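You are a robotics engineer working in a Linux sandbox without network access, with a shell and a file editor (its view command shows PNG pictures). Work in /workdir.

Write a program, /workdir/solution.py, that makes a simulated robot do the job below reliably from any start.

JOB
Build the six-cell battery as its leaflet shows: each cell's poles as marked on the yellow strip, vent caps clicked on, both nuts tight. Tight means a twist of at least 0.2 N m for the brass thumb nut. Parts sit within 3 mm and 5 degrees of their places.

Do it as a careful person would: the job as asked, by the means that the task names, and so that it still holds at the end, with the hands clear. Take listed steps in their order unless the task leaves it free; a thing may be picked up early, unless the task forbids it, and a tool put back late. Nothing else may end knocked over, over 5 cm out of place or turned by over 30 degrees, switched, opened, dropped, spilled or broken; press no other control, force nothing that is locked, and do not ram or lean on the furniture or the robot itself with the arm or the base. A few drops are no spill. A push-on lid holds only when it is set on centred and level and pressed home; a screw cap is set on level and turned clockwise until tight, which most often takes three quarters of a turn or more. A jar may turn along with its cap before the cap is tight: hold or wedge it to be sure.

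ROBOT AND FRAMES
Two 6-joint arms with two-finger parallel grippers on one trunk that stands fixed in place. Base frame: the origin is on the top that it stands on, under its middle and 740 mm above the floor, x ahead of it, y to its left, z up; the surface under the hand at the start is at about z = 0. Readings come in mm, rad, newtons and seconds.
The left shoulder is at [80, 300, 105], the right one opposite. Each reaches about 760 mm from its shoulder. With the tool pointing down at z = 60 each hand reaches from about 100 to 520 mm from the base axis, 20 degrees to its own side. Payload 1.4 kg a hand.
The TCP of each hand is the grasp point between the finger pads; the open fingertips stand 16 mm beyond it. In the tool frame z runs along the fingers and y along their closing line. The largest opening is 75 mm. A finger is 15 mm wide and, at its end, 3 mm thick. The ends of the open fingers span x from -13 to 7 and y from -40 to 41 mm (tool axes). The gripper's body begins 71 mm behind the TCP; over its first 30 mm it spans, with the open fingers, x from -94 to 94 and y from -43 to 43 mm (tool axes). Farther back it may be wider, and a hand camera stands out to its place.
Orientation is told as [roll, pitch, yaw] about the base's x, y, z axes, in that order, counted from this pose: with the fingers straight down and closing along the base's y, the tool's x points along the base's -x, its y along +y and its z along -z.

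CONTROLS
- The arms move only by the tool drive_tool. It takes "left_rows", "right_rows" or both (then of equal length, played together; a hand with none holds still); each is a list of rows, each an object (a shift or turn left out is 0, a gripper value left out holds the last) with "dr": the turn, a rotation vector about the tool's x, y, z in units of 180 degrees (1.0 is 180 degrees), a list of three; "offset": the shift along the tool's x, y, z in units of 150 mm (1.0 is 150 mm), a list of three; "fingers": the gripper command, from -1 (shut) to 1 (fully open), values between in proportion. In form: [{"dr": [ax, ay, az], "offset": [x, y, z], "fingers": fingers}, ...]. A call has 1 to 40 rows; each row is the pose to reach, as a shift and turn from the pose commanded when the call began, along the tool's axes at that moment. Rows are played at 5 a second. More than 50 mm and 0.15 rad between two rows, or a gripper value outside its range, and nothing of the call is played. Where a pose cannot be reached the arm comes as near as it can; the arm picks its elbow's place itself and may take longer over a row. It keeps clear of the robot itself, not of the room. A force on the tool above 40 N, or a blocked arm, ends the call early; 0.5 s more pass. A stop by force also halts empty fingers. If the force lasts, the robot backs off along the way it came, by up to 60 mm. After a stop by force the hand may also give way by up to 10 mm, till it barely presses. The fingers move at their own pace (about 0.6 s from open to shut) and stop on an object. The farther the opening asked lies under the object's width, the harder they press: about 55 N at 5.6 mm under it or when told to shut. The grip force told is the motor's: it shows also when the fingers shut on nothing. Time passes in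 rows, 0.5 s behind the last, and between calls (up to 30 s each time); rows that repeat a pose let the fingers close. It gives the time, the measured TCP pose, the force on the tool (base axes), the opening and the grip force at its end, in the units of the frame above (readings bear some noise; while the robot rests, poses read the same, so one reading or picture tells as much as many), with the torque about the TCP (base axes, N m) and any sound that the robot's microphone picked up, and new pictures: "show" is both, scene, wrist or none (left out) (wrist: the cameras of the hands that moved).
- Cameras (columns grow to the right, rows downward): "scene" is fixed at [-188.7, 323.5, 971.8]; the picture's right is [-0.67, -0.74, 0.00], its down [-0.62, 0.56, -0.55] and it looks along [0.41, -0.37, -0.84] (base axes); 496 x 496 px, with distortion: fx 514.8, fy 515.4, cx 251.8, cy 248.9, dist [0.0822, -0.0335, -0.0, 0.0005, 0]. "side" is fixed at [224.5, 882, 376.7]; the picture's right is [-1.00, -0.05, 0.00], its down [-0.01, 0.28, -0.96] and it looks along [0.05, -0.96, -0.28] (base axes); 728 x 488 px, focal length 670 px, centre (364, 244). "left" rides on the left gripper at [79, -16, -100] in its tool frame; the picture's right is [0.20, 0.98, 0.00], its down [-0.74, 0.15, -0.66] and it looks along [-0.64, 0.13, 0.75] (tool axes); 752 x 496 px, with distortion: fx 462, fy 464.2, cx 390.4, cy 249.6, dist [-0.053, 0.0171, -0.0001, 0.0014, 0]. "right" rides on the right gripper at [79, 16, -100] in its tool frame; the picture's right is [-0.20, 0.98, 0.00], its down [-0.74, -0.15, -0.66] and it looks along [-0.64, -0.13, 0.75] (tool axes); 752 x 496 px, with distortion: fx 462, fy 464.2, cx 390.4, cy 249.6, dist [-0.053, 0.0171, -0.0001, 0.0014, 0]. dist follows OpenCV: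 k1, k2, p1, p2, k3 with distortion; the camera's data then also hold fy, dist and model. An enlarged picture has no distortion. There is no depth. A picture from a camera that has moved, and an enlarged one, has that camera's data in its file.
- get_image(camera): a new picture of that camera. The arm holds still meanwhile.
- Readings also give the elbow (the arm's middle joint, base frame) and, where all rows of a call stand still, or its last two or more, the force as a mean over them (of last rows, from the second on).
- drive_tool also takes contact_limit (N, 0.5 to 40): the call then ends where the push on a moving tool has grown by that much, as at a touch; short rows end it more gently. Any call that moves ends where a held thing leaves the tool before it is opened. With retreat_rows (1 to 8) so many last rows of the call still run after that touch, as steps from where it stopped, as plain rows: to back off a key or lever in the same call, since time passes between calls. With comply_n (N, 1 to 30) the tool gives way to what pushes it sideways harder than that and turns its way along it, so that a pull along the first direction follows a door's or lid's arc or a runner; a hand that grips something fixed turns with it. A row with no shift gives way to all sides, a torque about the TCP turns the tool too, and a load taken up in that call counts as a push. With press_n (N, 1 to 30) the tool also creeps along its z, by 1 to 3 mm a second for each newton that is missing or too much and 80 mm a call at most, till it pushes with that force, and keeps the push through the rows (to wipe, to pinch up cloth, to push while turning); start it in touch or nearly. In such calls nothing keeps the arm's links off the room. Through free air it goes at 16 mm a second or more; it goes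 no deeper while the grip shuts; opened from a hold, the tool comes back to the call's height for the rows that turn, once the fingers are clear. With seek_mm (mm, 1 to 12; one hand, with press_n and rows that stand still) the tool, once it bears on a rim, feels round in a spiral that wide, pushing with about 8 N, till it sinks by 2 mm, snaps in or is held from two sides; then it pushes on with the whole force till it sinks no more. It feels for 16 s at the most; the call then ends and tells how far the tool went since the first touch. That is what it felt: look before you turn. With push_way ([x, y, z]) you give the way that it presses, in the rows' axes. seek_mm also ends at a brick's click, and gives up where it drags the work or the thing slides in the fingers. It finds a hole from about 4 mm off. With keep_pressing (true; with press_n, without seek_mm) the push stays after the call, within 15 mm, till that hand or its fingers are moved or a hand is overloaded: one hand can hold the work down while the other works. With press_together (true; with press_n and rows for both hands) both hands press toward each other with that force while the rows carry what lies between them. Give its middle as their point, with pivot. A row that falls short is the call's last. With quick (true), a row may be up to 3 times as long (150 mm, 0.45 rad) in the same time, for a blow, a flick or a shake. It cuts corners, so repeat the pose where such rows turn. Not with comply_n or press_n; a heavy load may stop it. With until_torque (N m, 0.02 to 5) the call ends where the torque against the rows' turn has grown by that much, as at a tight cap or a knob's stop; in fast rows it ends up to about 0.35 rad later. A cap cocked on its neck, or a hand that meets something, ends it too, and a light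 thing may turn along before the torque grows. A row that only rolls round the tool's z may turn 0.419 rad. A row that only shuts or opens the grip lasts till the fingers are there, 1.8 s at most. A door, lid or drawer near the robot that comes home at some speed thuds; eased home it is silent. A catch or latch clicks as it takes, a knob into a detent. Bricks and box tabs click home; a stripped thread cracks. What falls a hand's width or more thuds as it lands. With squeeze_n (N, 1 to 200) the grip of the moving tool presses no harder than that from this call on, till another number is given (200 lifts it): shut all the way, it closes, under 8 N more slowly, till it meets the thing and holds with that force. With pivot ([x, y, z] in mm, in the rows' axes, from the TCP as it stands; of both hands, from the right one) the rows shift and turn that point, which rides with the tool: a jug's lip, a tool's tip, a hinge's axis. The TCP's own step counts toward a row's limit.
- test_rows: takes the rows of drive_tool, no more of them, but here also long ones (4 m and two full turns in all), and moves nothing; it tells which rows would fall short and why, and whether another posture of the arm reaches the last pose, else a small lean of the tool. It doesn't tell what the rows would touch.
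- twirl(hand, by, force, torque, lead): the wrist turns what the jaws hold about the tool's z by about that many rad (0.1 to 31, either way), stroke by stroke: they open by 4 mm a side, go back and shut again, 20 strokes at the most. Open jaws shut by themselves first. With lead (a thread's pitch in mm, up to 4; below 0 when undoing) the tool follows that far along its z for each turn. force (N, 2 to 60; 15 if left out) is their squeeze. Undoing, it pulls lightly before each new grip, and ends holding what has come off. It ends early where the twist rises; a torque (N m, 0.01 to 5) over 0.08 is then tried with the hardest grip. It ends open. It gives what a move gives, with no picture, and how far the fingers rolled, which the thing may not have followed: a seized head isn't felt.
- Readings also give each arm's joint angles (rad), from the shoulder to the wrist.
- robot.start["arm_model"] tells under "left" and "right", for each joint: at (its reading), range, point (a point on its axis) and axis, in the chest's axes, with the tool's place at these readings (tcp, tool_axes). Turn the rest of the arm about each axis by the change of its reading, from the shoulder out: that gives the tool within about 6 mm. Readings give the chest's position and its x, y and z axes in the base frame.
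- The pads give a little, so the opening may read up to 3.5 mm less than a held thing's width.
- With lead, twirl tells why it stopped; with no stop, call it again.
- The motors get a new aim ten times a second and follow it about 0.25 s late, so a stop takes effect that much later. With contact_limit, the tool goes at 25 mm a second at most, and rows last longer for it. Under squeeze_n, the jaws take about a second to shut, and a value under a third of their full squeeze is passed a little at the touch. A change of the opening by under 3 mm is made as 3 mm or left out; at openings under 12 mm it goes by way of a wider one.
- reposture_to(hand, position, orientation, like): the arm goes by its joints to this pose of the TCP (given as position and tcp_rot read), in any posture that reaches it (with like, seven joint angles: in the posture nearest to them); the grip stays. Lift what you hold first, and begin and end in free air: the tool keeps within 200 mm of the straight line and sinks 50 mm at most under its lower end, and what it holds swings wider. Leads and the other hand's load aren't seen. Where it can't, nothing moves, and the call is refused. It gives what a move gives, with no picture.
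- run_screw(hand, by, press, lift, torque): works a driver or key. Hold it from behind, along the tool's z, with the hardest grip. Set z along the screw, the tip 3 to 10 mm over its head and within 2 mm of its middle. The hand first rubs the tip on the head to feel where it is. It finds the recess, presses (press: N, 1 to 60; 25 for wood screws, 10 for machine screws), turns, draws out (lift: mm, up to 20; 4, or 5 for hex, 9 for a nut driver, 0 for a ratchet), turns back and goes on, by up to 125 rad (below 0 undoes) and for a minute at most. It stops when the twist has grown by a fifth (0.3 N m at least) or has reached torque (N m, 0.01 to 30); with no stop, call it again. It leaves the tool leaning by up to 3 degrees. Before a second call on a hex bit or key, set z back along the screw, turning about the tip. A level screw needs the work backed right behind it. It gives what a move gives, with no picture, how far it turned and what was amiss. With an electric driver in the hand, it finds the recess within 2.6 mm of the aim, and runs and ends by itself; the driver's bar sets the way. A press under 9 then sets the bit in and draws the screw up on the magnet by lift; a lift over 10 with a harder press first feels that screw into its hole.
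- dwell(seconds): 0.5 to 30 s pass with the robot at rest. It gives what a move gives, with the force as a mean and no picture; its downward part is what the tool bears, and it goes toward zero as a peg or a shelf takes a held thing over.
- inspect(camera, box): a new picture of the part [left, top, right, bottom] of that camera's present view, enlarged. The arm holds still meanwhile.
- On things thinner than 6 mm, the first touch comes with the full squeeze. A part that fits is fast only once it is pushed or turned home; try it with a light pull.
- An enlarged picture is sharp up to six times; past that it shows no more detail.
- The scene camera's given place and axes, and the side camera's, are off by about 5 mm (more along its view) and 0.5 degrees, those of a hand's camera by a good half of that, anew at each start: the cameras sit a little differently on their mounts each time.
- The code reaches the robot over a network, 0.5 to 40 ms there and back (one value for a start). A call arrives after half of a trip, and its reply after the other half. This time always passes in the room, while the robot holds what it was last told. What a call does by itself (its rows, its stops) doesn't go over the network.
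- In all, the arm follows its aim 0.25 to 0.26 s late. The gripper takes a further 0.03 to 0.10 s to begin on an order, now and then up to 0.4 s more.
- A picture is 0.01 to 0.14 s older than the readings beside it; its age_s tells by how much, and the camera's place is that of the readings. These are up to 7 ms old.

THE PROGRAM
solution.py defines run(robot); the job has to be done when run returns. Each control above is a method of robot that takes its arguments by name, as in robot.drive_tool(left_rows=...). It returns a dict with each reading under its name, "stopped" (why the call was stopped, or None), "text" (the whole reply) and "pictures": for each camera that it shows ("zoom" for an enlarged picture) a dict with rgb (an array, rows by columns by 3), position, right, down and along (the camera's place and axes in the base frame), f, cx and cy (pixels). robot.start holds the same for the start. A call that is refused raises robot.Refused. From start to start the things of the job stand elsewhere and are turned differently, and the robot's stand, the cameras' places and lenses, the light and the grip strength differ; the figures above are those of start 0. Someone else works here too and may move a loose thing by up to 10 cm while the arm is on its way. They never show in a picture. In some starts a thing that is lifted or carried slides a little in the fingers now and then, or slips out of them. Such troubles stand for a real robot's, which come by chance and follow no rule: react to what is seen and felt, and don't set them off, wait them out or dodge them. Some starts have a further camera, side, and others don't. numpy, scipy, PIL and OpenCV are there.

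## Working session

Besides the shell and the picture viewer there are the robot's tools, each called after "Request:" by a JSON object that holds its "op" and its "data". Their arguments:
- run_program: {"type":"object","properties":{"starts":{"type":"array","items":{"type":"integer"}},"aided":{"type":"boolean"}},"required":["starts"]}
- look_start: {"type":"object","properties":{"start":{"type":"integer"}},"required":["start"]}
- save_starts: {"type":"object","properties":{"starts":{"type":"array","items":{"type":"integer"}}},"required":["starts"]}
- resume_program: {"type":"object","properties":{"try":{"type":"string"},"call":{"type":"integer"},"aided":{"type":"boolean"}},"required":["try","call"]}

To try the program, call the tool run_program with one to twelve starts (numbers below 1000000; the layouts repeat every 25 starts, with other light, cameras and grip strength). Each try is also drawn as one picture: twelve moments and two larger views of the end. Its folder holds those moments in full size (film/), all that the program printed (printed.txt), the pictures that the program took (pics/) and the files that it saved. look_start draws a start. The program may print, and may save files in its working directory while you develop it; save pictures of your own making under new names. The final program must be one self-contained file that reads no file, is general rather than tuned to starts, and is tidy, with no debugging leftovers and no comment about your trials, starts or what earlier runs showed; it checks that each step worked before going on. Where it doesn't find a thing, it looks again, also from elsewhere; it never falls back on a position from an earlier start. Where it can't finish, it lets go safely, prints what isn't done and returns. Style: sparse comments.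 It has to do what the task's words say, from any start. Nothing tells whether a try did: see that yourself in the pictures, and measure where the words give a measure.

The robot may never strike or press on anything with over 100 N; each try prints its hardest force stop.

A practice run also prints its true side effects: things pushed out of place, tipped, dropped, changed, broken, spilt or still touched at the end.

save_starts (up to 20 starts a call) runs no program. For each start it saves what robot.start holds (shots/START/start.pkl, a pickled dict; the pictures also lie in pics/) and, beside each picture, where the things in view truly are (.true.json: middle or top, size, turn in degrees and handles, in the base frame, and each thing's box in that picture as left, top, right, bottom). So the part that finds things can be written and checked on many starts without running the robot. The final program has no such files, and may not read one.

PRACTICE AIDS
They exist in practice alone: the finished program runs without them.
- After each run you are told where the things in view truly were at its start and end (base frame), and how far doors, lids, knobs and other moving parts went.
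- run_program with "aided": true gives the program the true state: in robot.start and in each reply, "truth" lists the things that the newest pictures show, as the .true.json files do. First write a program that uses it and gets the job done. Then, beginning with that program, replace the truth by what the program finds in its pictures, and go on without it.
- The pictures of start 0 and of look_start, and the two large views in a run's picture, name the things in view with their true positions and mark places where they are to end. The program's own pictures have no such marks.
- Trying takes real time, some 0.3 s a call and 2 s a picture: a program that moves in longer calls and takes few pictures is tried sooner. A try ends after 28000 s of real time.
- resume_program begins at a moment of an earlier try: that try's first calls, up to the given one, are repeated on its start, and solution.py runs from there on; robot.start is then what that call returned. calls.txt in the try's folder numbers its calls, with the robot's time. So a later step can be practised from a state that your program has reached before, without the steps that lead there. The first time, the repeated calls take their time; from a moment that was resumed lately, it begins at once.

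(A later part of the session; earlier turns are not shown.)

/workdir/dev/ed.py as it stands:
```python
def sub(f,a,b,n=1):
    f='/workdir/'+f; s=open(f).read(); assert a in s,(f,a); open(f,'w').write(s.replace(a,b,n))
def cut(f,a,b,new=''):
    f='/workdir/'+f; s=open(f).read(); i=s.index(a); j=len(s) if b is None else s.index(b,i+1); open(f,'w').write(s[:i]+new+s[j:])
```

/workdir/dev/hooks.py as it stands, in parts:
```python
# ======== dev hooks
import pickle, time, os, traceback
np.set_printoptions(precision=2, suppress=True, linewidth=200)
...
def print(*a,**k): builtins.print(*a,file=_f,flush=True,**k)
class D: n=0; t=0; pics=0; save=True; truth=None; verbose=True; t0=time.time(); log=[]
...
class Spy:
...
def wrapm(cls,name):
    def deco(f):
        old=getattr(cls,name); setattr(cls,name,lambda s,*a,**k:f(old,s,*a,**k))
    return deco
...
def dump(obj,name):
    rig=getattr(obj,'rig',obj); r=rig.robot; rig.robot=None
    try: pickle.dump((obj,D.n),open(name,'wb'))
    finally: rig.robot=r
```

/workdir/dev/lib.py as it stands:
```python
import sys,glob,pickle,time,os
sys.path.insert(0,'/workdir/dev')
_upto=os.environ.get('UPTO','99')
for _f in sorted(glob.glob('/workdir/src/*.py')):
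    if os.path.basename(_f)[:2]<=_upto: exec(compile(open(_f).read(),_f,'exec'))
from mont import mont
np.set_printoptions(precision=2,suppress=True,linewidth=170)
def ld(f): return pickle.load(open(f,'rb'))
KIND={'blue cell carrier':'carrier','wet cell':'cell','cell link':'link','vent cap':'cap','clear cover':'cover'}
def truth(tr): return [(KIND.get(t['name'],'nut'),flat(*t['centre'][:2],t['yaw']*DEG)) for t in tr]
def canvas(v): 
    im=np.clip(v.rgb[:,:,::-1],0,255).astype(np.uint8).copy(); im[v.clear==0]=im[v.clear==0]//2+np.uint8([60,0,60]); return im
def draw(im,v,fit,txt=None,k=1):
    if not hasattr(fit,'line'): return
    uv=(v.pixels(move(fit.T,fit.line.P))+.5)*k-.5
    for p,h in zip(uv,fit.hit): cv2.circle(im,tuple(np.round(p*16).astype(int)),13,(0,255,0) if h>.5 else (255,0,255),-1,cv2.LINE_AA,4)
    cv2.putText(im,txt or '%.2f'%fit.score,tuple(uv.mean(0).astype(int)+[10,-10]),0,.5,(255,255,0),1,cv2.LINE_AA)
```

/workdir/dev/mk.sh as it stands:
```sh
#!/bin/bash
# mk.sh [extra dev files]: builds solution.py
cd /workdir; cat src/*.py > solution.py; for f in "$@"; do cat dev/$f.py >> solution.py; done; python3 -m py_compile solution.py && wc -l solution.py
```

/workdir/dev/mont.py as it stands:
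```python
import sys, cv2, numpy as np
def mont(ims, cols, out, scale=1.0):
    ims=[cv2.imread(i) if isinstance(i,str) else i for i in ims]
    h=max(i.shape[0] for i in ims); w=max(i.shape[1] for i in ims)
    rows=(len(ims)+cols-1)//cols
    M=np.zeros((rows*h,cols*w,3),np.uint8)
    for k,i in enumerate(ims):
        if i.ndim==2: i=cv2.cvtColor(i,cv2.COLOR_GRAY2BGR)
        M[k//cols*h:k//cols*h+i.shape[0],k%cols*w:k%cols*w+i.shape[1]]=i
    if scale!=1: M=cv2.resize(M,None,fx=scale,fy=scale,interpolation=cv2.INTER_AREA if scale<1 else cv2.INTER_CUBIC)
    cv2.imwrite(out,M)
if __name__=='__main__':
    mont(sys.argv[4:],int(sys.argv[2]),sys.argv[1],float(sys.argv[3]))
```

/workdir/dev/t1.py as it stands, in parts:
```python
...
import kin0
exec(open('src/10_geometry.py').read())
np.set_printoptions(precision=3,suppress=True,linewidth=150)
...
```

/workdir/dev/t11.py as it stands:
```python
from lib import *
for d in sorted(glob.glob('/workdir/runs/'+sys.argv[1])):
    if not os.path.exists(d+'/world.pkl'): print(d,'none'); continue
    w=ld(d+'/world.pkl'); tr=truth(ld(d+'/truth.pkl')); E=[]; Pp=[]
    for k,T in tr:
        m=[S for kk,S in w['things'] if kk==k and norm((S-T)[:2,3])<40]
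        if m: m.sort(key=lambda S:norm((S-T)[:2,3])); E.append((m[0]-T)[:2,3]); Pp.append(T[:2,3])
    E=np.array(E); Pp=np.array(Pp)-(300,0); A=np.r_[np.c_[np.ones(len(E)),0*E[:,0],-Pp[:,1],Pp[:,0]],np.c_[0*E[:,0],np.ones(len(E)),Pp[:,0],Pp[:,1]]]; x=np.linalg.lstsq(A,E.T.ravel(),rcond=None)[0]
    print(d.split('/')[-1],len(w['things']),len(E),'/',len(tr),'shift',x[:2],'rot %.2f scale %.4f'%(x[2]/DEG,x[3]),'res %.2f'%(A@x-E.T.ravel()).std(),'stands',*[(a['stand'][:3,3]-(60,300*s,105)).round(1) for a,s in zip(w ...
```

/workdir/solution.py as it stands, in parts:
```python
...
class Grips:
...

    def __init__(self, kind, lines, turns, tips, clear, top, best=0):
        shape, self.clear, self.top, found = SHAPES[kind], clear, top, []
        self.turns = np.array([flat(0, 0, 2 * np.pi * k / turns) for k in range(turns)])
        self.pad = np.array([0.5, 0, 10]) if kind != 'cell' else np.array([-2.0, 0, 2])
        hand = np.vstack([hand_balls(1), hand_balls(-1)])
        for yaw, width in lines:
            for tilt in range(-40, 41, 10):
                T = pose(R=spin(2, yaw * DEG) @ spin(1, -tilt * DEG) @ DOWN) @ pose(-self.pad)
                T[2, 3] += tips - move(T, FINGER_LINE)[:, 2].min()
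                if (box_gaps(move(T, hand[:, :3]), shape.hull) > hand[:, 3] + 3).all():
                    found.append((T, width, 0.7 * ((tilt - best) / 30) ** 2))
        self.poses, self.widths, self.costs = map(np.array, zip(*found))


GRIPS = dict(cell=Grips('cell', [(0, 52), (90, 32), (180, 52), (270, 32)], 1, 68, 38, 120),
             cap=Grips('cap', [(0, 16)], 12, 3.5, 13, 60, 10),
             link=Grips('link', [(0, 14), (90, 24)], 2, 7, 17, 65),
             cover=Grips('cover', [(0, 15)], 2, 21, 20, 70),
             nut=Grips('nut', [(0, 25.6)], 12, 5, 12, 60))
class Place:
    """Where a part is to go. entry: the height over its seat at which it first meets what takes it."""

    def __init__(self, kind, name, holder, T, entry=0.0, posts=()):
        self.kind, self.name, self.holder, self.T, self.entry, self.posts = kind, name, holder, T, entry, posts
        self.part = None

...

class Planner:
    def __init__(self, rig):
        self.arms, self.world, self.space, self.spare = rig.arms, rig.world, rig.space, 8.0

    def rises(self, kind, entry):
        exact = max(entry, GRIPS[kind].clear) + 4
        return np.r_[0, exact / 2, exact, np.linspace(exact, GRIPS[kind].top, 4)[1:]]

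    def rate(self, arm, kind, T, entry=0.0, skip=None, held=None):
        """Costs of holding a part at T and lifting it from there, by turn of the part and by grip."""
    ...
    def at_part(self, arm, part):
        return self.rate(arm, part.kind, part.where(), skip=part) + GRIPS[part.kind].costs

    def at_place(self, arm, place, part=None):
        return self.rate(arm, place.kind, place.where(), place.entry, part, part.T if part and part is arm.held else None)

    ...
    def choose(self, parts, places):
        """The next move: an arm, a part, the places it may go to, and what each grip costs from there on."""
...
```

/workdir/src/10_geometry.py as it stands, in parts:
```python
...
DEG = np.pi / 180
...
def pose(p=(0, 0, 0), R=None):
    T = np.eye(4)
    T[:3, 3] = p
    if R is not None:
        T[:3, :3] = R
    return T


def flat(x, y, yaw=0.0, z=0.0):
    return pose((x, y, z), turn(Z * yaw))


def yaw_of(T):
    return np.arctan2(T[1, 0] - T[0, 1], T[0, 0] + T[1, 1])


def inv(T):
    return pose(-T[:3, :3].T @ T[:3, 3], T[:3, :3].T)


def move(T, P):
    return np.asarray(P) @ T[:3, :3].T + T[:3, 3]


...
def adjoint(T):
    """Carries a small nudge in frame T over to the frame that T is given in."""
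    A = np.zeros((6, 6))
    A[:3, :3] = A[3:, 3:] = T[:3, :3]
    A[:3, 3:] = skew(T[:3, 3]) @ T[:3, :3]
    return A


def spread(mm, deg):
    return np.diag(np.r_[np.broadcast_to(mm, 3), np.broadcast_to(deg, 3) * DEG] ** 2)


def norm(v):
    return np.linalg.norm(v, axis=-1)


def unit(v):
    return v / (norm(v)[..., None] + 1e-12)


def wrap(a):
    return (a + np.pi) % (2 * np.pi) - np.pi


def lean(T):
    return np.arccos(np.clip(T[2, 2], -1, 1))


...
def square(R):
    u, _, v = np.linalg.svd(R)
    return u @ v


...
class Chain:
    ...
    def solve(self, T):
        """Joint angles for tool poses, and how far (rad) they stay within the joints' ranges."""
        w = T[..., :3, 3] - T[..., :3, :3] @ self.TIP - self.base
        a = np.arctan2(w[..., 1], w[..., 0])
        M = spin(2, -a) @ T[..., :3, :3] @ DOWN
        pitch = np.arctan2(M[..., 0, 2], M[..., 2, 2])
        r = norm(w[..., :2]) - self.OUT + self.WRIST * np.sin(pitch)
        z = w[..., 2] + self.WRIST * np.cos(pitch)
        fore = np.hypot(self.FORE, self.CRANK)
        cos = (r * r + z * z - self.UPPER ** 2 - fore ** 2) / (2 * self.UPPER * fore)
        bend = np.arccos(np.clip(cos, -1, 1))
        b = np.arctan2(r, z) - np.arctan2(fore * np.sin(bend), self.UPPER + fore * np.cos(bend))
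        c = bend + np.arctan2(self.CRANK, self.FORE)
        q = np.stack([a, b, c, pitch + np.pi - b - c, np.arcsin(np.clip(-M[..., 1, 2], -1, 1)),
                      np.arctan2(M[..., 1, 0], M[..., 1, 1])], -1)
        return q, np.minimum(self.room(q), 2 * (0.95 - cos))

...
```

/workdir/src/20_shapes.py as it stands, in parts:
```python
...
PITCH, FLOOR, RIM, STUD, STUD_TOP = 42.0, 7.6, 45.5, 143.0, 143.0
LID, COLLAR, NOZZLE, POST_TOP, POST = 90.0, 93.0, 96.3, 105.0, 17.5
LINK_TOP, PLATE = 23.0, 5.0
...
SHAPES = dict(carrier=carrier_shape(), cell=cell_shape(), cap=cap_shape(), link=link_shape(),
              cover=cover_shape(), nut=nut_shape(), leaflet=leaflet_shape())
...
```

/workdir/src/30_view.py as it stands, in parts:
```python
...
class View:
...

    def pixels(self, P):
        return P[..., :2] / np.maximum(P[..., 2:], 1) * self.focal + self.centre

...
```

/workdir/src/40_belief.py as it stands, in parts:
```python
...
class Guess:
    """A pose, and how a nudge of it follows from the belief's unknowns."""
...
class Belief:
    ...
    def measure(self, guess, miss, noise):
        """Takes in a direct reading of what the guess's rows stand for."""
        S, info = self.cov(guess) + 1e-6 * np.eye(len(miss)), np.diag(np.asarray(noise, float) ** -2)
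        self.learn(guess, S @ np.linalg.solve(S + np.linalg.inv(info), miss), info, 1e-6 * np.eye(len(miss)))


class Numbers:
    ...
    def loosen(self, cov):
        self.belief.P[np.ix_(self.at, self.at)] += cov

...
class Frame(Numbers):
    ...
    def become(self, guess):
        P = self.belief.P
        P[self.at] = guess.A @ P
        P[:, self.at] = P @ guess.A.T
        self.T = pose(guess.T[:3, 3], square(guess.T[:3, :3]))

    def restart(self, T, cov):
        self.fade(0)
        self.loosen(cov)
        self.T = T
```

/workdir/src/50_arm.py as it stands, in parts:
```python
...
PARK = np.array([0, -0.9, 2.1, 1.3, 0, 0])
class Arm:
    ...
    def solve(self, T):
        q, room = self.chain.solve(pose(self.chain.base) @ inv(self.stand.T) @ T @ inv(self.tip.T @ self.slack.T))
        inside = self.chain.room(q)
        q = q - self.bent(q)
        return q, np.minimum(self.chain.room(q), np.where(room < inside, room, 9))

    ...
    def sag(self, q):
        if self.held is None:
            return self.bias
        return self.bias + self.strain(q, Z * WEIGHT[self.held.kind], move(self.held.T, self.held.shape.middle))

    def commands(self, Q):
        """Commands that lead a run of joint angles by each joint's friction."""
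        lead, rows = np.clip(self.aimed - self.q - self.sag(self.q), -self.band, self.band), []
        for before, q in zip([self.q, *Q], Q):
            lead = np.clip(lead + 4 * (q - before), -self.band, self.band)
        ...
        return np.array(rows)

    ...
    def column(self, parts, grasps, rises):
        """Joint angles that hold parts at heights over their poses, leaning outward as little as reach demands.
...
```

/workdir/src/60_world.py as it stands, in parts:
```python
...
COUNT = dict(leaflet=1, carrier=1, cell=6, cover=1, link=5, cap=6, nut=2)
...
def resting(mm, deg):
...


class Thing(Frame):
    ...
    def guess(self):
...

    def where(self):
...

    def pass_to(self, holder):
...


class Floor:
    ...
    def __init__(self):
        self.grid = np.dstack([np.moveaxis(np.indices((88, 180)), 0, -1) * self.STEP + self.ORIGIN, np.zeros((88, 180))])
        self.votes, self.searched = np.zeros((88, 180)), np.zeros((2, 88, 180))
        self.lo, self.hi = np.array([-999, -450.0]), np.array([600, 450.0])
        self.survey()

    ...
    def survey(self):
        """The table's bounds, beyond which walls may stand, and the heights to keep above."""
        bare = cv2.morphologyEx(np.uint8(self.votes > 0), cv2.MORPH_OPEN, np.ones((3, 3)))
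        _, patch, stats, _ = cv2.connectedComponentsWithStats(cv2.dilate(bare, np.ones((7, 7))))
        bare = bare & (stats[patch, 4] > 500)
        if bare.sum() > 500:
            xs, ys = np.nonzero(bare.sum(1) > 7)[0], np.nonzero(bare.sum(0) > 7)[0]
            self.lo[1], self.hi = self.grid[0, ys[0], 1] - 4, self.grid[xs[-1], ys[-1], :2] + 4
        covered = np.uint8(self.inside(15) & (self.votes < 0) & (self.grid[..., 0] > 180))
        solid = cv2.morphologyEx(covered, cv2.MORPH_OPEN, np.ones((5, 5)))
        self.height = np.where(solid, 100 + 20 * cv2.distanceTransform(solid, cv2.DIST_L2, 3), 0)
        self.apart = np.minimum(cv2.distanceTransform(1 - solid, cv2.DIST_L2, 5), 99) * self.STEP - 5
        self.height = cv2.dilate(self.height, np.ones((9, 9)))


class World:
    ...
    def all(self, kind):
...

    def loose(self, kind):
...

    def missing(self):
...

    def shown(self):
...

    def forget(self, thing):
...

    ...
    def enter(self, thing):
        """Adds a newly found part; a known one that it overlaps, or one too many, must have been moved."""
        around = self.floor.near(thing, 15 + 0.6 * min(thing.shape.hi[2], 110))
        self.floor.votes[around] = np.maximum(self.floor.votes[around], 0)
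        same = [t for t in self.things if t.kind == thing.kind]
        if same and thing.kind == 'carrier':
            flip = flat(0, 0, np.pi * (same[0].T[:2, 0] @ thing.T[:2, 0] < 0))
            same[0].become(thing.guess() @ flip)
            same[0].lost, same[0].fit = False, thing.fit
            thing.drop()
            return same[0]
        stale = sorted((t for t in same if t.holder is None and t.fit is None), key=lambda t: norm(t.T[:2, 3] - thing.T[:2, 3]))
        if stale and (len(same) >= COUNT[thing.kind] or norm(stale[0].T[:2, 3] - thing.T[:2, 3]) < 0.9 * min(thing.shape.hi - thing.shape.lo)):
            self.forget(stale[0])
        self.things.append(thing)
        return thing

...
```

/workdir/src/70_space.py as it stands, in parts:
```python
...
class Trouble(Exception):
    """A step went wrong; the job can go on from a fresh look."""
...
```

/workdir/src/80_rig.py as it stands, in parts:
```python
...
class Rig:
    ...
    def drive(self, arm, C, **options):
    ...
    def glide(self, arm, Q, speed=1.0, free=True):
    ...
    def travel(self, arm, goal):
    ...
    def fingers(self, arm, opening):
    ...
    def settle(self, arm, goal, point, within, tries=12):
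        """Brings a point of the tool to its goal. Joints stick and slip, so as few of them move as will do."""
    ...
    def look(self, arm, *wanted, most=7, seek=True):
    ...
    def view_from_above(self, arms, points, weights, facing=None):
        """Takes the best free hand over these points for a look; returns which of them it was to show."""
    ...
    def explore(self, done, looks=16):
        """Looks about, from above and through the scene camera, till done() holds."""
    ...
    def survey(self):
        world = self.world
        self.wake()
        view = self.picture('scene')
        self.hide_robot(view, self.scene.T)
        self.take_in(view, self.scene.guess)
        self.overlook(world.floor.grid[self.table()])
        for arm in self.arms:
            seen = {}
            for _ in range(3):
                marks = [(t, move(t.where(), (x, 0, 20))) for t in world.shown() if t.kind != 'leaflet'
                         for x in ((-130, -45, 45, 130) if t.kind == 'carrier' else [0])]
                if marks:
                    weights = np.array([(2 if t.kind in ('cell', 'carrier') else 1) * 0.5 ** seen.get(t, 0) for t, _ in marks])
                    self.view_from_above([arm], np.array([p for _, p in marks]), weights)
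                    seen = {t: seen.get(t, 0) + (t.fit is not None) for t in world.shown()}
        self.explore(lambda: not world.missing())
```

```bash
cd /workdir; python3 dev/t11.py '011*'; tail -32 runs/011_start5/log.txt | cut -c1-170; grep -v look runs/011_start7/log.txt | tail -12; grep -A8 Traceback runs/011_start2/log.txt; tail -5 runs/011_start2/log.txt
```

```text
011_start0 22 16 / 16 shift [18.71 -6.38] rot 0.20 scale 0.0057 res 0.46 stands [ 10.6 -10.3   0.1] [11.  -6.2 -0.8] strip 25 -554.0 [764. 684.]
011_start1 22 16 / 16 shift [ -2.52 -12.03] rot -0.55 scale 0.0058 res 0.47 stands [0. 0. 0.] [  6.  -11.5  -3.1] strip -25 -664.0 [744. 354.]
011_start2 22 15 / 16 shift [13.15 -1.59] rot 0.48 scale 0.0048 res 0.52 stands [0. 0. 0.] [20.1 -6.  -2.1] strip -37 -744.0 [764. 374.]
011_start3 22 16 / 16 shift [6.28 3.63] rot 0.26 scale 0.0073 res 0.56 stands [-0.2  1.   1. ] [ 6.8  0.5 -0.1] strip -8 -544.0 [754. 504.]
011_start4 22 16 / 16 shift [ 5.66 -4.47] rot 0.41 scale 0.0022 res 0.43 stands [ 8.3 -4.8 -1.7] [ 15.4 -11.2  -1.4] strip -35 -544.0 [754. 494.]
011_start5 8 6 / 16 shift [2.88 0.69] rot 0.06 scale 0.0115 res 0.32 stands [0. 0. 0.] [0. 0. 0.] strip 0 216.0 [734. 504.]
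011_start6 22 16 / 16 shift [ 4.17 -8.34] rot -0.29 scale 0.0061 res 0.58 stands [0. 0. 0.] [-4.5 -8.3  0.6] strip -87 -754.0 [754. 374.]
011_start7 22 16 / 16 shift [ 6.02 -4.26] rot -0.24 scale 0.0061 res 0.34 stands [11.5  0.5 -2.4] [-9.3 -5.6  1.5] strip -60 -444.0 [774. 894.]
   found leaflet [553.  57.] 1 0.77 call 11
   found cell [258. 247.] 59 0.76 call 11
   found cell [486. 285.] 122 0.67 call 11
   found cell [391. 372.] 56 0.74 call 11
   found cell [277. -53.] -139 0.68 call 11
   found cell [398. 228.] 31 0.64 call 11
   found link [282. 144.] 110 0.74 call 11
   look 11 S lea=77 car=60 car!48 cel=76 cel=67 cel=70 cel=74 cel=68 cel=64 cov!37 cov!20 cov!44 lin=74 cap=67 nut!18 nut=54
   found cap [ 608. -228.] -0 0.74 call 12
   look 12 S cel=83 cel=83 cel=81 cel=78 lin=76 lea=90 car=71 cov!36 cov!32 cap=74
   look 13 S cel=82 cel=66 cel=72 lin=72 cap=83 car=71 car=59 cel=79 cov!22 cov!25 cov!46 cov!25
   look 14 S cel=84 cel=84 cel=82 cel=78 lin=78 lea=87 car=53 cov!20
   look 15 S cel=83 cel=75 cel=69 cel=72 lin=73 cap=84 lea!90 car=69 car=69 cel=81 cov!37 cov!14 cov!26 cov!34
   look 16 S cel=83 cel=84 cel=81 cel=77 lin=76 cap=72 lea=90 car!37 cov!37 cov!31
   look 17 S cel=83 cel=82 cel=81 cel=77 lin=76 cap=71 lea=90 car!33 cov!40 cov!29
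   found nut [ 447. -300.] 0 0.81 call 12
   found cell [222. 461.] 89 0.76 call 13
   found cell [408. 238.] -4 0.80 call 13
   found cap [ 212. -365.] -0 0.76 call 15
   forget nut [318.24 227.07  -0.  ]
   found cell [225. 248.] 168 0.74 call 24
   found cell [212.  57.] -87 0.89 call 29
   found nut [319. 226.] 0 0.71 call 29
   found carrier [327.  23.] 93 0.90 call 37
   forget cap [ 596.59 -284.38   -0.01]
   found cap [ 596. -285.] 0 0.84 call 55
   found cap [231.  11.] 0 0.65 call 72
   look 22 W car=83 cel=73 cel=72 cel=73 cel=68 cel=73 cel=60 cov=89 nut=85 nut!20
   found link [ 514. -449.] 61 0.93 call 24
   forget link [ 497.19 -565.42   -0.  ]
   found cap [ 202. -606.] 0 0.80 call 24
   look 24 W car=78 cel=86 lin=95 lin=92 cov=92 lin=77 nut=82 lin=93 cap=76 cap=79 lin=93 lin=90 cap=80
```

```bash
cd /workdir/dev; python3 - <<'E'
from ed import *
W='src/60_world.py'; R='src/80_rig.py'
sub(W,"np.array([-999, -450.0]), np.array([600, 450.0])","np.array([-999, -440.0]), np.array([600, 440.0])")
sub(W,"            self.lo[1], self.hi = self.grid[0, ys[0], 1] - 4, self.grid[xs[-1], ys[-1], :2] + 4","            self.lo[1], self.hi = min(self.grid[0, ys[0], 1] - 4, -440), np.maximum(self.grid[xs[-1], ys[-1], :2] + 4, (600, 440))")
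cut(W,"        stale = sorted(","        self.things.append(thing)",'''        stale = sorted((t for t in same if t.holder is None and t.fit is None), key=lambda t: norm(t.T[:2, 3] - thing.T[:2, 3]))
        if stale and (len(same) > COUNT[thing.kind] or norm(stale[0].T[:2, 3] - thing.T[:2, 3]) < 0.9 * min(thing.shape.hi - thing.shape.lo)):
            self.forget(stale[0])
''')
sub(W,"a known one that it overlaps, or one too many, must have been moved.","a known one that it overlaps must have been moved.")
sub(R,"self.explore(lambda: not world.missing())","self.explore(lambda: not {'carrier', 'cell'} & set(world.missing()))")
E
cd ..; git init -q 2>/dev/null; mv src/90_job.py src/85_plan.py; cat > src/90_job.py <<'E'


# ---------------------------------------------------------------- the job

def allow(mm, up, tilt, yaw):
    return np.array([mm, mm, up, tilt * DEG, tilt * DEG, yaw * DEG])


class Job:
    # How near a part must be over its place before it goes down.
    AIM = dict(cell=allow(1.2, 2.5, 1.5, 2), cap=allow(0.6, 1.5, 2.5, 30), link=allow(0.8, 1.5, 2.5, 2),
               cover=allow(0.8, 2, 1, 0.35), nut=allow(0.5, 1.5, 2, 30))

    def __init__(self, robot):
        self.rig = Rig(robot)
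        self.world, self.space, self.belief = self.rig.world, self.rig.space, self.rig.belief
        self.planner, self.steps = Planner(self.rig), []

    def lay_out(self):
        """The leaflet's steps. The carrier's frame has the strip at -y and pocket 1 at -x."""
        rig, world = self.rig, self.world
        carrier = world.all('carrier')[0]
        for _ in range(3):
            side = int(world.strip < 0)
            if abs(world.strip) > 5 and (abs(world.marks[side]) > 2).sum() >= 3:
                break
            out = carrier.where()[:3, 1] * (2 * side - 1)
            marks = move(carrier.where(), np.outer(np.arange(6) - 2.5, PITCH * X) + 25 * Z) + 32 * out
            rig.view_from_above(rig.arms, marks, np.ones(6), out)
        if not world.strip:
            raise Trouble('the yellow strip was not seen')
        side = int(world.strip < 0)
        red_first = (world.marks[side] * (-1) ** np.arange(6)).sum() * (1 - 2 * side) >= 0
        carrier.become(carrier.guess() @ flat(0, 0, np.pi * side))
        pockets = [Place('cell', f'cell {i + 1}', carrier, flat((i - 2.5) * PITCH, 0, np.pi * ((i % 2 == 0) != red_first), FLOOR), RIM - FLOOR)
                   for i in range(6)]
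        caps = [Place('cap', f'vent cap {i + 1}', pocket, pose(LID * Z), NOZZLE - LID) for i, pocket in enumerate(pockets)]
        links = [Place('link', f'link {i + 1}-{i + 2}', carrier, flat((i - 2) * PITCH, POST * (-1) ** i, 0, FLOOR + COLLAR), POST_TOP - COLLAR,
                       pockets[i:i + 2]) for i in range(5)]
        top = FLOOR + COLLAR + LINK_TOP
        cover = Place('cover', 'the cover', carrier, pose(top * Z), STUD_TOP - top)
        nuts = [Place('nut', f'thumb nut {i + 1}', carrier, pose((x, 0, top + PLATE)), STUD_TOP - top - PLATE) for i, x in enumerate((-STUD, STUD))]
        self.steps = [pockets[::2], pockets[1::2], caps, links[::2], links[1::2], [cover], nuts]

    def line(self, arm, T, grasp, rises):
        Q, leans = arm.column(T[None], grasp[None], np.asarray(rises, float))
        if np.isinf(leans).any():
            raise Trouble(f'out of the {arm.name} arm\'s reach')
        return Q[0]

    def rise(self, arm, T, height, speed=0.6):
        """Straight up from here, or leaning about T where reach runs out."""
        Q, leans = arm.column(T[None], (inv(T) @ arm.where())[None], np.linspace(0, height, 12)[1:])
        if np.isfinite(leans[0, 0]):
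            self.rig.glide(arm, Q[np.isfinite(leans)], speed)

    def take(self, arm, part, later):
        rig, grips, kind = self.rig, GRIPS[part.kind], part.kind
        rises, choice = self.planner.rises(kind, 0), None
        for _ in range(5):
            costs = self.planner.at_part(arm, part) + later
            if choice is not None and costs[choice] < costs.min() + 2 and part.fit and norm(part.where()[:3, 3] - T[:3, 3]) < 15:
                break
            choice = np.unravel_index(costs.argmin(), costs.shape)
            if np.isinf(costs[choice]):
                raise Trouble(f'no way to take the {kind} as it now lies')
            turned, grasp, width = grips.turns[choice[0]], grips.poses[choice[1]], grips.widths[choice[1]]
            T = part.where() @ turned
            arm.opening = min(width + 22, 75)
            rig.travel(arm, self.line(arm, T, grasp, rises)[-1])
            rig.look(arm, part)
            if part.lost:
                raise Trouble(f'the {kind} has been moved')
        else:
            raise Trouble(f'the {kind} was not seen well')
        Q = self.line(arm, part.where() @ turned, grasp, rises)
        spares = np.array([22, 16, 11, self.planner.spare])
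        gaps = np.array([self.space.gaps(arm, Q, width + spare, skip=part)[:, 2:].min() for spare in spares])
        spare = spares[np.argmax(np.minimum(gaps, spares / 2) + 0.01 * spares)]
        arm.opening, room = min(width + spare, 75), np.clip(min(gaps[spares == spare][0], spare / 2) / 3, 1, 2.5)
        rig.glide(arm, Q[:1:-1], 0.6)
        if part not in rig.look(arm, part, most=4, seek=False):
            raise Trouble(f'the {kind} is not under the hand')
        T = part.where() @ turned
        rig.settle(arm, pose(rises[2] * Z) @ T @ grasp, grips.pad, allow(room, 5, 4, 4), 5)
        rig.glide(arm, self.line(arm, T, grasp, rises[1::-1]), 0.3)
        if not rig.settle(arm, T @ grasp, grips.pad, allow(1.8, 1.3, 3, 3 if kind != 'cover' else 1.5) * (1, 1, 1, 1, 1, 9 if len(grips.turns) > 2 else 1), 6):
            if norm(move(arm.where(), grips.pad) - move(T @ grasp, grips.pad)) > 4:
                raise Trouble(f'the fingers did not get round the {kind}')
        rig.fingers(arm, 0.0)
        if not width - 4.5 < arm.width < width + 2.5:
            raise Trouble(f'the fingers missed the {kind}')
        self.hold(arm, part)
        self.rise(arm, arm.held.where(), grips.top)
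        rig.look(arm, part, most=3)

    def hold(self, arm, part):
        """The part now rides with the hand, squared and centred between the fingers."""
        part.pass_to(arm)
        part.loosen(spread(1.0, 2.0))
        arm.held, arm.gripped = part, arm.width
        middle = part.guess() @ pose(part.shape.key[2] * Z)
        across = middle.T[1, :3]
        rows = [np.r_[across, 0, 0, 0], np.r_[0, 0, 0, np.cross(Z, across)]]
        misses = [-middle.T[1, 3], -across[2]]
        if len(GRIPS[part.kind].turns) < 3:
            axis = np.eye(3)[abs(across[:2]).argmin()]
            rows, misses = rows + [np.r_[0, 0, 0, np.cross(axis, across)]], misses + [-across @ axis]
        A = np.array(rows) @ adjoint(pose(-part.shape.key[2] * Z)) @ part.A
        inside = part.T @ pose(part.shape.key[2] * Z)
        across = inside[1, :3]
        self.belief.measure(Guess(None, A), np.array(misses), [0.3, 0.01, 0.01][:len(misses)])
E

```

```text
(no output)
```

```bash
cd /workdir/dev; python3 - <<'E'
from ed import *
J='src/90_job.py'
cut(J,"    def hold(self, arm, part):",None,'''    def hold(self, arm, part):
        """The part now rides with the hand, squared and centred between the fingers."""
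        part.pass_to(arm)
        arm.held, arm.gripped = part, arm.width
        self.unsettle(part, 1.0, 2.0)
        pinch = part.shape.key[2] * Z
        across = part.T[1, :3]
        axes = [Z] if len(GRIPS[part.kind].turns) > 2 else [Z, np.eye(3)[abs(across[:2]).argmin()]]
        rows = [np.r_[across, np.cross(pinch, across)]] + [np.r_[0, 0, 0, np.cross(axis, across)] for axis in axes]
        misses = np.r_[-move(part.T, pinch)[1], -(axes @ across)]
        self.belief.measure(Guess(None, rows @ part.A), misses, [0.3, 0.01, 0.01][:len(rows)])

    def unsettle(self, part, mm, deg):
        A = adjoint(pose(part.shape.key[2] * Z))
        part.loosen(A @ spread(mm, deg) @ A.T)

    def offset(self, part, seat):
        """How far a part is from its seat: sideways and upward (mm), tilt and turn (degrees)."""
        T = inv(seat) @ part.where()
        count = len(GRIPS[part.kind].turns)
        return norm(T[:2, 3]), T[2, 3], lean(T) / DEG, abs(wrap(yaw_of(T) * count)) / count / DEG * (count < 3)

    def watch(self, arm, part, place):
        """Looks at a part and at what it goes onto."""
        near = [p.part for p in place.pockets] + [place.base()] * (place.base() is not None)
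        good = self.rig.look(arm, part, *near, most=3 + len(near), seek=False)
        if place.base() is not None and not any(t.kind == 'carrier' or isinstance(t.holder, Thing) for t in good):
            raise Trouble(f'the place of {place.name} is not where it was')
        return part in good

    def put(self, arm, places):
        rig, part = self.rig, arm.held
        kind, grips = part.kind, GRIPS[part.kind]
        costs = {place: self.planner.at_place(arm, place, part)[:, 0] for place in places}
        place = min(costs, key=lambda p: costs[p].min())
        if np.isinf(costs[place].min()):
            raise Trouble(f'no way to {place.name} with this grip')
        turned, rises = grips.turns[costs[place].argmin()], self.planner.rises(kind, place.entry)
        seat = lambda: place.where() @ turned
        line = lambda heights: self.line(arm, seat(), inv(part.T), heights)
        self.unsettle(part, 0.3, 0.7)
        rig.travel(arm, line(rises)[-1])
        rig.look(arm, part, place.base())
        rig.glide(arm, line(np.linspace(rises[-1], place.entry + 10, 8)), 0.6)
        for _ in range(4):
            self.watch(arm, part, place)
            if place.holder is None:
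                rig.glide(arm, line([3, -1]), 0.15, False)
                break
            if self.insert(arm, part, place, seat, line):
                break
            rig.glide(arm, line(np.linspace(self.offset(part, seat())[1], place.entry + 6, 5)[1:]), 0.2)
        else:
            raise Trouble(f'{place.name} does not go in')
        self.let_go(arm, place.base())
        self.check(arm, part, place, turned)

    def insert(self, arm, part, place, seat, line):
        rig, within = self.rig, self.AIM[part.kind]
        for attempt in range(4):
            q = line([place.entry - 1])[0]
            drop = np.eye(6)[1] / (norm(seat()[:2, 3] - arm.chain.base[:2]) - arm.chain.OUT)
            hover = arm.where(q - 4.5 * drop)
            if attempt and rig.settle(arm, hover, part.T[:3, 3], within, 0):
                break
            rig.settle(arm, hover, part.T[:3, 3], within)
            self.watch(arm, part, place)
        start, catch = self.offset(part, seat())[1], min(6, place.entry)
        rig.drive(arm, arm.commands(arm.q + np.linspace(0, start - place.entry + catch, 7)[[1, 2, 3, 4, 5, 6, 6], None] * drop))
        if part.kind in ('cap', 'nut'):
            return getattr(self, 'finish_' + part.kind)(arm, part, place, seat, line)
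        rig.glide(arm, line(np.linspace(place.entry - catch, -1.5, 4)[1:]), 0.15, False)
        self.unsettle(part, 0.7, 1.5)
        place.base().loosen(resting(0.7, 0.3))
        self.watch(arm, part, place)
        side, up, tilt, _ = self.offset(part, seat())
        return side < 2.5 and up < 3.5 and tilt < 7

    def let_go(self, arm, holder):
        rig, part = self.rig, arm.held
        T = part.where()
        spares = np.array([14, 10, 7, 5])
        gaps = np.array([self.space.gaps(arm, arm.q, arm.gripped + spare + 1.5)[0, 4:].min() for spare in spares])
        part.pass_to(holder)
        arm.held = None
        arm.opening = min(arm.gripped + 1.5 + spares[np.argmax(np.minimum(gaps, spares / 2))], 75)
        rig.drive(arm, [arm.q + arm.sag(arm.q)] * 3)
        self.rise(arm, T, GRIPS[part.kind].clear + 15, 0.3)

    def check(self, arm, part, place, turned):
        """Makes sure that a part that was let go sits as it should."""
        seat = place.where() @ turned
        part.restart(seat if part.holder is None else inv(part.holder.where()) @ seat, spread(1.2, 2) if part.holder else resting(3, 4))
        seen = self.watch(arm, part, place)
        self.rise(arm, seat, GRIPS[part.kind].top - GRIPS[part.kind].clear - 15)
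        if not seen:
            seen = self.watch(arm, part, place)
        side, up, tilt, turn = self.offset(part, place.where() @ turned)
        if place.holder is None:
            part.moves += 1
        elif seen and side < 2 and abs(up) < 1.5 and tilt < 3.5 and turn < 3.5:
            place.part = part
        else:
            part.pass_to(None)
            raise Trouble(f'{place.name} does not sit right')

    def advance(self, places):
        """Makes one move toward filling one of these places."""
        kind = places[0].kind
        if not self.rig.explore(lambda: self.world.loose(kind)):
            raise Trouble(f'no {kind} is to be found')
        cost, arm, part, targets, later = self.planner.choose(self.world.loose(kind), places)
        if np.isinf(cost):
            raise Trouble(f'no {kind} can be brought to its place')
        self.take(arm, part, later)
        self.put(arm, targets)

    def build(self):
        for places in self.steps:
            while not all(place.part for place in places):
                self.advance([place for place in places if not place.part])
''')
P='src/85_plan.py'
cut(P,"    def __init__(self, kind, name, holder, T, entry=0.0, posts=()):","class Planner",'''    def __init__(self, kind, name, holder, T, entry=0.0, pockets=()):
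        self.kind, self.name, self.holder, self.T, self.entry, self.pockets = kind, name, holder, T, entry, pockets
        self.part = None

    def base(self):
        return self.holder.part if isinstance(self.holder, Place) else self.holder

    def where(self):
        T = self.T if self.holder is None else self.base().where() @ self.T
        if self.pockets:
            a, b = (move(p.part.where(), (0, self.T[1, 3] * p.T[1, 1], COLLAR)) for p in self.pockets)
            T = pose((a + b) / 2, square(np.c_[unit(b - a), np.cross(T[:3, 2], unit(b - a)), T[:3, 2]]))
        return T


''')
E
cat >> hooks.py <<'E'
def save_world(rig,robot):
    W=rig.world
    pickle.dump(robot.start.get('truth'),open('truth.pkl','wb'))
    pickle.dump(dict(things=[(t.kind,t.where()) for t in W.shown()],floor=W.floor.__dict__,strip=W.strip,marks=W.marks,arms=[dict(stand=a.stand.T,bend=a.bend.value,mount=a.mount.T) for a in rig.arms]),open('world.pkl','wb'))
def tell(cls,name,fmt):
    @wrapm(cls,name)
    def _(old,s,*a,**k):
        t=time.process_time(); n=D.n
        r=old(s,*a,**k); x=fmt(s,r,*a)
        if x is not None: print('  %s %d-%d %.1fs'%(name,n,D.n,time.process_time()-t),x)
        return r
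def tiltof(T): return np.degrees(np.arcsin(np.clip(-T[2,0],-1,1)))
tell(Planner,'choose',lambda s,r,*a:'cost %.1f %s %s at %s -> %s'%(r[0],r[1].name,r[2].kind,r[2].where()[:2,3].round(),[(p.name,*p.where()[:2,3].round().tolist()) if p.holder is None else p.name for p in r[3]]))
tell(Job,'hold',lambda s,r,arm,p:'w %.1f q %s'%(arm.width,arm.q))
tell(Job,'take',lambda s,r,arm,p,l:'w %.1f in hand %s %s'%(arm.width,p.T[:3,3],p.T[:3,2]))
tell(Job,'insert',lambda s,r,arm,p,pl,seat,line:'%s %s off %s F %s q %s'%(pl.name,r,np.array(s.offset(p,seat())),arm.force,arm.q))
tell(Job,'check',lambda s,r,arm,p,pl,t:'%s off %s rel %s'%(pl.name,np.array(s.offset(p,pl.where()@t)),(inv(pl.where())@p.where())[:3,3]))
tell(Space,'route',lambda s,r,*a:'NONE' if r is None else None)
@wrapm(Job,'advance')
def _(old,s,places):
    dump(s,'job%04d.pkl'%D.n); print('ADVANCE',D.n,'t=%.0f'%D.t,'cpu=%.0f'%time.process_time(),[p.name for p in places]); return old(s,places)
def resumed(robot,path):
    job,D.n=pickle.load(open(path,'rb')); job.rig.robot=Spy(robot); return job
E
sed -i 's/try: pickle.dump((obj,D.n),open(name,.wb.))/try: pickle.dump((obj,D.n),gzip.open(name,"wb",1))/; s/job,D.n=pickle.load(open(path,.rb.))/job,D.n=pickle.load(gzip.open(path))/; s/import pickle, time, os, traceback/import pickle, time, os, traceback, gzip/' hooks.py
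cat > r_job.py <<'E'
def run(robot):
    job=Job(Spy(robot))
    try:
        job.rig.survey(); job.lay_out(); save_world(job.rig,robot); job.steps,keep=job.steps,job.steps
        job.build()
    except Exception as e: print(traceback.format_exc()); builtins.print(repr(e))
    pickle.dump(D.log,open('log.pkl','wb')); dump(job,'end.pkl')
E
cat >> ../src/90_job.py <<'E'

    def finish_cap(self, arm, part, place, seat, line):
        raise Trouble('cap')
E
python3 - <<'E'
from ed import *
sub('src/30_view.py','''    def pixels(self, P):''','''    def pixels(self, P):''')
sub('dev/hooks.py',"r=rig.robot; rig.robot=None","r=rig.robot; rig.robot=None\n    for v in rig.frames.values(): v.rgb=v.code=None")
E
./mk.sh hooks r_job; sed -i "s/    if os.path.basename(_f)\[:2\]<=_upto/    if os.path.basename(_f)[:2]<=_upto/" lib.py
cat >> lib.py <<'E'
import types,gzip
_m=types.ModuleType('sol'); sys.modules['sol']=_m; _m.__dict__.update(globals())
def ldz(f):
    try: return pickle.load(gzip.open(f))
    except gzip.BadGzipFile: return ld(f)
E
cat > t12.py <<'E'
from lib import *
for st in sys.argv[1:]:
    rig,n=ldz(f'/workdir/runs/011_start{st}/rig.pkl'); job=Job.__new__(Job); job.rig=rig; job.world,job.space,job.belief=rig.world,rig.space,rig.belief; job.planner=Planner(rig)
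    for a in rig.arms: a.q=PARK.copy()
    print(st,rig.world.strip,rig.world.marks.round())
    rig.view_from_above=lambda *a:None
    job.lay_out()
    for places in job.steps:
        for _ in range(12):
            op=[p for p in places if not p.part]
            if not op: break
            t=time.time(); cost,arm,part,targets,later=job.planner.choose(job.world.loose(op[0].kind),op); t=time.time()-t
            if np.isinf(cost): print('INF',op[0].name); break
            c=job.planner.at_part(arm,part)+later; s,g=np.unravel_index(c.argmin(),c.shape); pl=min(targets,key=lambda p:job.planner.at_place(arm,p,part)[:,g].min()); cc=job.planner.at_place(arm,pl,part)[:,g]
            G=GRIPS[part.kind].poses[g]
            print('  %.1fs cost %.1f'%(t,cost),arm.name,part.where()[:2,3].round(),'->',pl.name,pl.where()[:2,3].round(),'w',GRIPS[part.kind].widths[g],'tilt %.0f'%np.degrees(np.arcsin(G[2,0])))
            part.holder=pl.base(); T=pl.where()@GRIPS[part.kind].turns[cc.argmin()]; part.T=T if pl.holder is None else inv(part.holder.where())@T
            if pl.holder is None: part.moves+=1
            else: pl.part=part
E
OMP_NUM_THREADS=1 python3 t12.py 0 6
```

```text
1949 solution.py
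0 25.0 [[0. 0. 0. 0. 0. 0.]
 [0. 0. 0. 0. 0. 0.]]
  0.5s cost 2.1 left [386. 117.] -> cell 5 [335. -34.] w 52 tilt -20
  0.4s cost 3.3 left [287. 211.] -> cell 3 [ 339. -118.] w 32 tilt -40
  8.5s cost 7.6 left [435. 303.] -> a free spot [120.   0.] w 32 tilt 20
  0.4s cost 2.6 right [120.   0.] -> cell 1 [ 343. -202.] w 52 tilt -20
  0.5s cost 2.3 left [260. 129.] -> cell 6 [332.   8.] w 52 tilt -20
  0.3s cost 4.9 left [501. 228.] -> cell 2 [ 341. -160.] w 52 tilt -30
  5.9s cost 8.8 left [146. 190.] -> a free spot [120.  60.] w 32 tilt -30
  0.2s cost 2.8 right [120.  60.] -> cell 4 [337. -76.] w 52 tilt -20
  2.4s cost 3.2 right [ 122. -150.] -> vent cap 2 [ 341. -160.] w 16 tilt -20
  1.7s cost 3.2 right [ 587. -320.] -> vent cap 4 [337. -76.] w 16 tilt -20
  1.7s cost 3.3 right [ 266. -472.] -> vent cap 6 [332.   8.] w 16 tilt -30
  1.4s cost 3.5 right [ 535. -452.] -> vent cap 3 [ 339. -118.] w 16 tilt -20
  1.0s cost 3.6 right [ 140. -455.] -> vent cap 1 [ 343. -202.] w 16 tilt -30
  0.6s cost 3.7 right [ 442. -191.] -> vent cap 5 [335. -34.] w 16 tilt -20
  0.9s cost 3.7 right [ 292. -403.] -> link 3-4 [320. -98.] w 14 tilt -20
  0.6s cost 4.2 right [ 557. -401.] -> link 5-6 [316. -14.] w 14 tilt -20
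  0.4s cost 4.5 right [ 465. -250.] -> link 1-2 [ 325. -182.] w 14 tilt -20
  0.6s cost 4.0 right [ 181. -207.] -> link 4-5 [353. -54.] w 14 tilt -20
  0.2s cost 4.5 right [ 245. -113.] -> link 2-3 [ 358. -138.] w 14 tilt -30
  0.1s cost 2.4 right [504. -28.] -> the cover [338. -97.] w 15 tilt -30
  0.9s cost 2.8 left [373. 233.] -> thumb nut 2 [330.  46.] w 25.6 tilt -20
  0.4s cost 3.6 right [195. 187.] -> thumb nut 1 [ 345. -240.] w 25.6 tilt -40
6 -87.0 [[  0.   0.   0.   0.   0.   0.]
 [-24.  37. -30.  24. -17.  28.]]
  0.4s cost 1.9 right [183. -75.] -> cell 3 [ 361. -257.] w 32 tilt -20
  0.4s cost 3.1 right [160.  23.] -> cell 5 [ 359. -341.] w 52 tilt -10
  0.2s cost 5.2 right [289. -70.] -> cell 1 [ 364. -173.] w 52 tilt 0
  0.4s cost 5.4 right [ 238. -307.] -> cell 6 [ 357. -383.] w 52 tilt 0
  1.3s cost 8.0 left [439. 115.] -> a free spot [280.   0.] w 32 tilt -30
  0.2s cost 3.1 right [280.   0.] -> cell 2 [ 363. -215.] w 52 tilt -20
INF cell 4Traceback (most recent call last):
  File "/workdir/dev/t12.py", line 12, in <module>
    t=time.time(); cost,arm,part,targets,later=job.planner.choose(job.world.loose(op[0].kind),op); t=time.time()-t
                                               ~~~~~~~~~~~~~~~~~~^^^^^^^^^^^^^^^^^^^^^^^^^^^^^^^^
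  File "/workdir/src/85_plan.py", line 104, in choose
    ends = {arm: np.min([self.at_place(arm, place).min(0) for place in places], 0) for arm in self.arms}
                         ~~~~~~~~~~~~~^^^^^^^^^^^^
  File "/workdir/src/85_plan.py", line 80, in at_place
    return self.rate(arm, place.kind, place.where(), place.entry, part, part.T if part and part is arm.held else None)
                                      ~~~~~~~~~~~^^
  File "/workdir/src/85_plan.py", line 40, in where
    T = self.T if self.holder is None else self.base().where() @ self.T
                                           ^^^^^^^^^^^^^^^^^
AttributeError: 'NoneType' object has no attribute 'where'
```

```bash
cd /workdir/dev; cat > why.py <<'E'
from lib import *
def why(job,arm,kind,T,entry=0.,skip=None):
    P=job.planner; grips,rises=GRIPS[kind],P.rises(kind,entry); names=['own','table','walls','clutter','other','pole']
    for s,S in enumerate(grips.turns):
        for g,G in enumerate(grips.poses):
            q,room=arm.solve(T@S@G)
            if room<-.05: continue
            Q,le=arm.column((T@S)[None],G[None],rises); load=move(inv(G),SHAPES[kind].bulk); load=np.where((rises>entry+3)[:,None,None],load,-arm.chain.TIP*.8)
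            gp=job.space.gaps(arm,Q[0],grips.widths[g]+P.spare,load,skip).min(0); k=gp.argmin()
            print(arm.name,s,'w',grips.widths[g],'th %.0f'%-np.degrees(np.arcsin(G[2,0])),'room %.2f'%room,q,'lean',(le[0]/DEG).round(),'gap %.1f'%gp[k],names[k] if k<6 else k)
def mkjob(f):
    o,n=ldz(f)
    if isinstance(o,Job): return o
    rig=o; job=Job.__new__(Job); job.rig=rig; job.world,job.space,job.belief=rig.world,rig.space,rig.belief; job.planner=Planner(rig); return job
if __name__=='__main__':
    job=mkjob(sys.argv[1]); p=np.array(sys.argv[3:5],float); t=min(job.world.all(sys.argv[2]),key=lambda t:norm(t.where()[:2,3]-p)); print(t.where()[:3,3],[x.where()[:3,3] for x in job.world.all('leaflet')])
    for a in job.rig.arms: why(job,a,t.kind,t.where(),skip=t)
E
OMP_NUM_THREADS=1 python3 why.py ../runs/011_start6/rig.pkl cell 585 8
```

```text
[591.23  -2.18  -0.  ] [array([ 545.65, -331.39,    0.01])]
left 0 w 52 th 40 room 0.05 [-0.5   0.99  0.63  0.83 -0.1  -0.12] lean [ 0.  2.  3.  6.  7. 10.] gap 10.9 8
```

```bash
cd /workdir/dev; python3 - <<'E'
from ed import *
sub('src/10_geometry.py',"2 * (0.95 - cos)","2 * (1.005 - cos)")
sub('src/85_plan.py',"for tilt in range(-40, 41, 10):","for tilt in tilts:")
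sub('src/85_plan.py',"def __init__(self, kind, lines, turns, tips, clear, top, best=0):","def __init__(self, kind, lines, turns, tips, clear, top, tilts=(-45, -30, -15, 0, 10, 20, 28, 34, 39), best=5):")
sub('src/85_plan.py',"1, 68, 38, 120)","1, 68, 38, 120, range(-45, 61, 15))")
sub('src/85_plan.py',"3.5, 13, 60, 10)","3.5, 13, 60)")
sub('src/85_plan.py',"2, 21, 20, 70)","2, 21, 20, 70, range(-50, 41, 10))")
sub('src/85_plan.py',", best=5):","):")
sub('src/85_plan.py',"(tilt - best)","(tilt - 5)")
E
cat > t13.py <<'E'
from why import *
job=mkjob('../runs/011_start6/rig.pkl'); job.world.things=[]; a=job.rig.arms[1]; job.world.floor.hi[0]=900; job.world.floor.apart[:]=999; job.world.floor.height[:]=0
for k in('cap','link','nut','cell'):
    print(k,[round(-np.degrees(np.arcsin(G[2,0]))) for G in GRIPS[k].poses])
    for r in(70,90,110,140,500,540,560,580,600,620,640,660):
        print(r,[job.planner.rate(a,k,flat(a.stand.T[0,3]+r,-300,y*DEG)).min().round(1).item() for y in((0,) if k in('cap','nut') else(0,22,45))],end=' ')
    print()
why(job,a,'cap',flat(a.stand.T[0,3]+620,-300))
for st in range(25):
    tr=truth(sum([__import__('json').load(open(f))['things'] for f in glob.glob(f'/workdir/shots/{st}/pics/*.true.json')],[]))
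    d={(k,round(min(norm(T[:2,3]-(60,300*s)) for s in(1,-1)))) for k,T in tr}; print(st,sorted(x for x in d if x[1]>560 or x[1]<125),end='; ')
E
OMP_NUM_THREADS=1 python3 t13.py
```

```text
cap [-45, -30, -15, 0, 10, 20, 28, 34, 39]
70 [1.0] 90 [0.6] 110 [0.6] 140 [0.5] 500 [0.5] 540 [0.5] 560 [0.5] 580 [0.5] 600 [0.5] 620 [0.6] 640 [inf] 660 [inf] 
link [-45, -30, -15, 0, 10, 20, 28, 34, 39, -45, -30, -15, 0, 10, 20, 28, 34, 39]
70 [inf, 3.2, 1.1] 90 [0.7, 0.4, 0.4] 110 [0.3, 0.3, 0.3] 140 [0.3, 0.3, 0.3] 500 [0.3, 0.3, 0.3] 540 [0.3, 0.3, 0.3] 560 [0.3, 0.3, 0.3] 580 [0.3, 0.3, 0.4] 600 [0.3, 0.3, inf] 620 [0.4, 0.8, inf] 640 [inf, inf, inf] 660 [inf, inf, inf] 
nut [-45, -30, -15, 0, 10, 20, 28, 34, 39]
70 [0.9] 90 [0.5] 110 [0.4] 140 [0.4] 500 [0.4] 540 [0.4] 560 [0.4] 580 [0.4] 600 [0.4] 620 [0.5] 640 [inf] 660 [inf] 
cell [-45, -30, -15, 0, 15, 30, 45, 60, -45, -30, -15, 0, 15, 30, 45, 60, -45, -30, -15, 0, 15, 30, 45, 60, -45, -30, -15, 0, 15, 30, 45, 60]
70 [inf, inf, inf] 90 [inf, inf, inf] 110 [inf, inf, 2.9] 140 [2.5, 3.7, 0.9] 500 [0.0, 0.0, 0.0] 540 [0.0, 0.0, 0.0] 560 [0.0, 0.0, 0.0] 580 [0.0, 0.0, 0.0] 600 [0.0, 0.0, 0.1] 620 [0.0, 0.0, 0.5] 640 [0.0, 0.0, inf] 660 [0.1, 0.3, inf] 
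right 0 w 16 th 34 room -0.00 [ 0.02  1.3   0.24  1.04 -0.02 -0.04] lean [2. 2. 3. 3. 4. 6.] gap 8.9 table
right 0 w 16 th 39 room 0.33 [ 0.03  1.03  0.81  0.65 -0.02 -0.04] lean [0. 0. 0. 0. 0. 0.] gap 9.0 table
right 1 w 16 th 39 room 0.08 [-0.04  1.18  0.51  0.88  0.34  0.44] lean [0. 0. 2. 2. 3. 4.] gap 9.0 table
right 11 w 16 th 39 room 0.05 [ 0.09  1.21  0.45  0.93 -0.38 -0.52] lean [0. 2. 2. 3. 3. 4.] gap 9.0 table
0 []; 1 []; 2 [('cap', 633)]; 3 []; 4 []; 5 []; 6 [('cell', 601), ('link', 124)]; 7 []; 8 []; 9 []; 10 []; 11 []; 12 [('cap', 71)]; 13 [('cap', 591)]; 14 [('cap', 80)]; 15 []; 16 []; 17 []; 18 [('cap', 586), ('link', 109)]; 19 []; 20 [('link', 115)]; 21 []; 22 [('cell', 588)]; 23 [('link', 114)]; 24 [('cap', 121)]; 
```

```bash
cd /workdir/dev; sed -i 's/20, 28, 34, 39)/20, 28, 34, 39, 43)/' ../src/85_plan.py; ./mk.sh hooks r_job
```

```text
1949 solution.py
```

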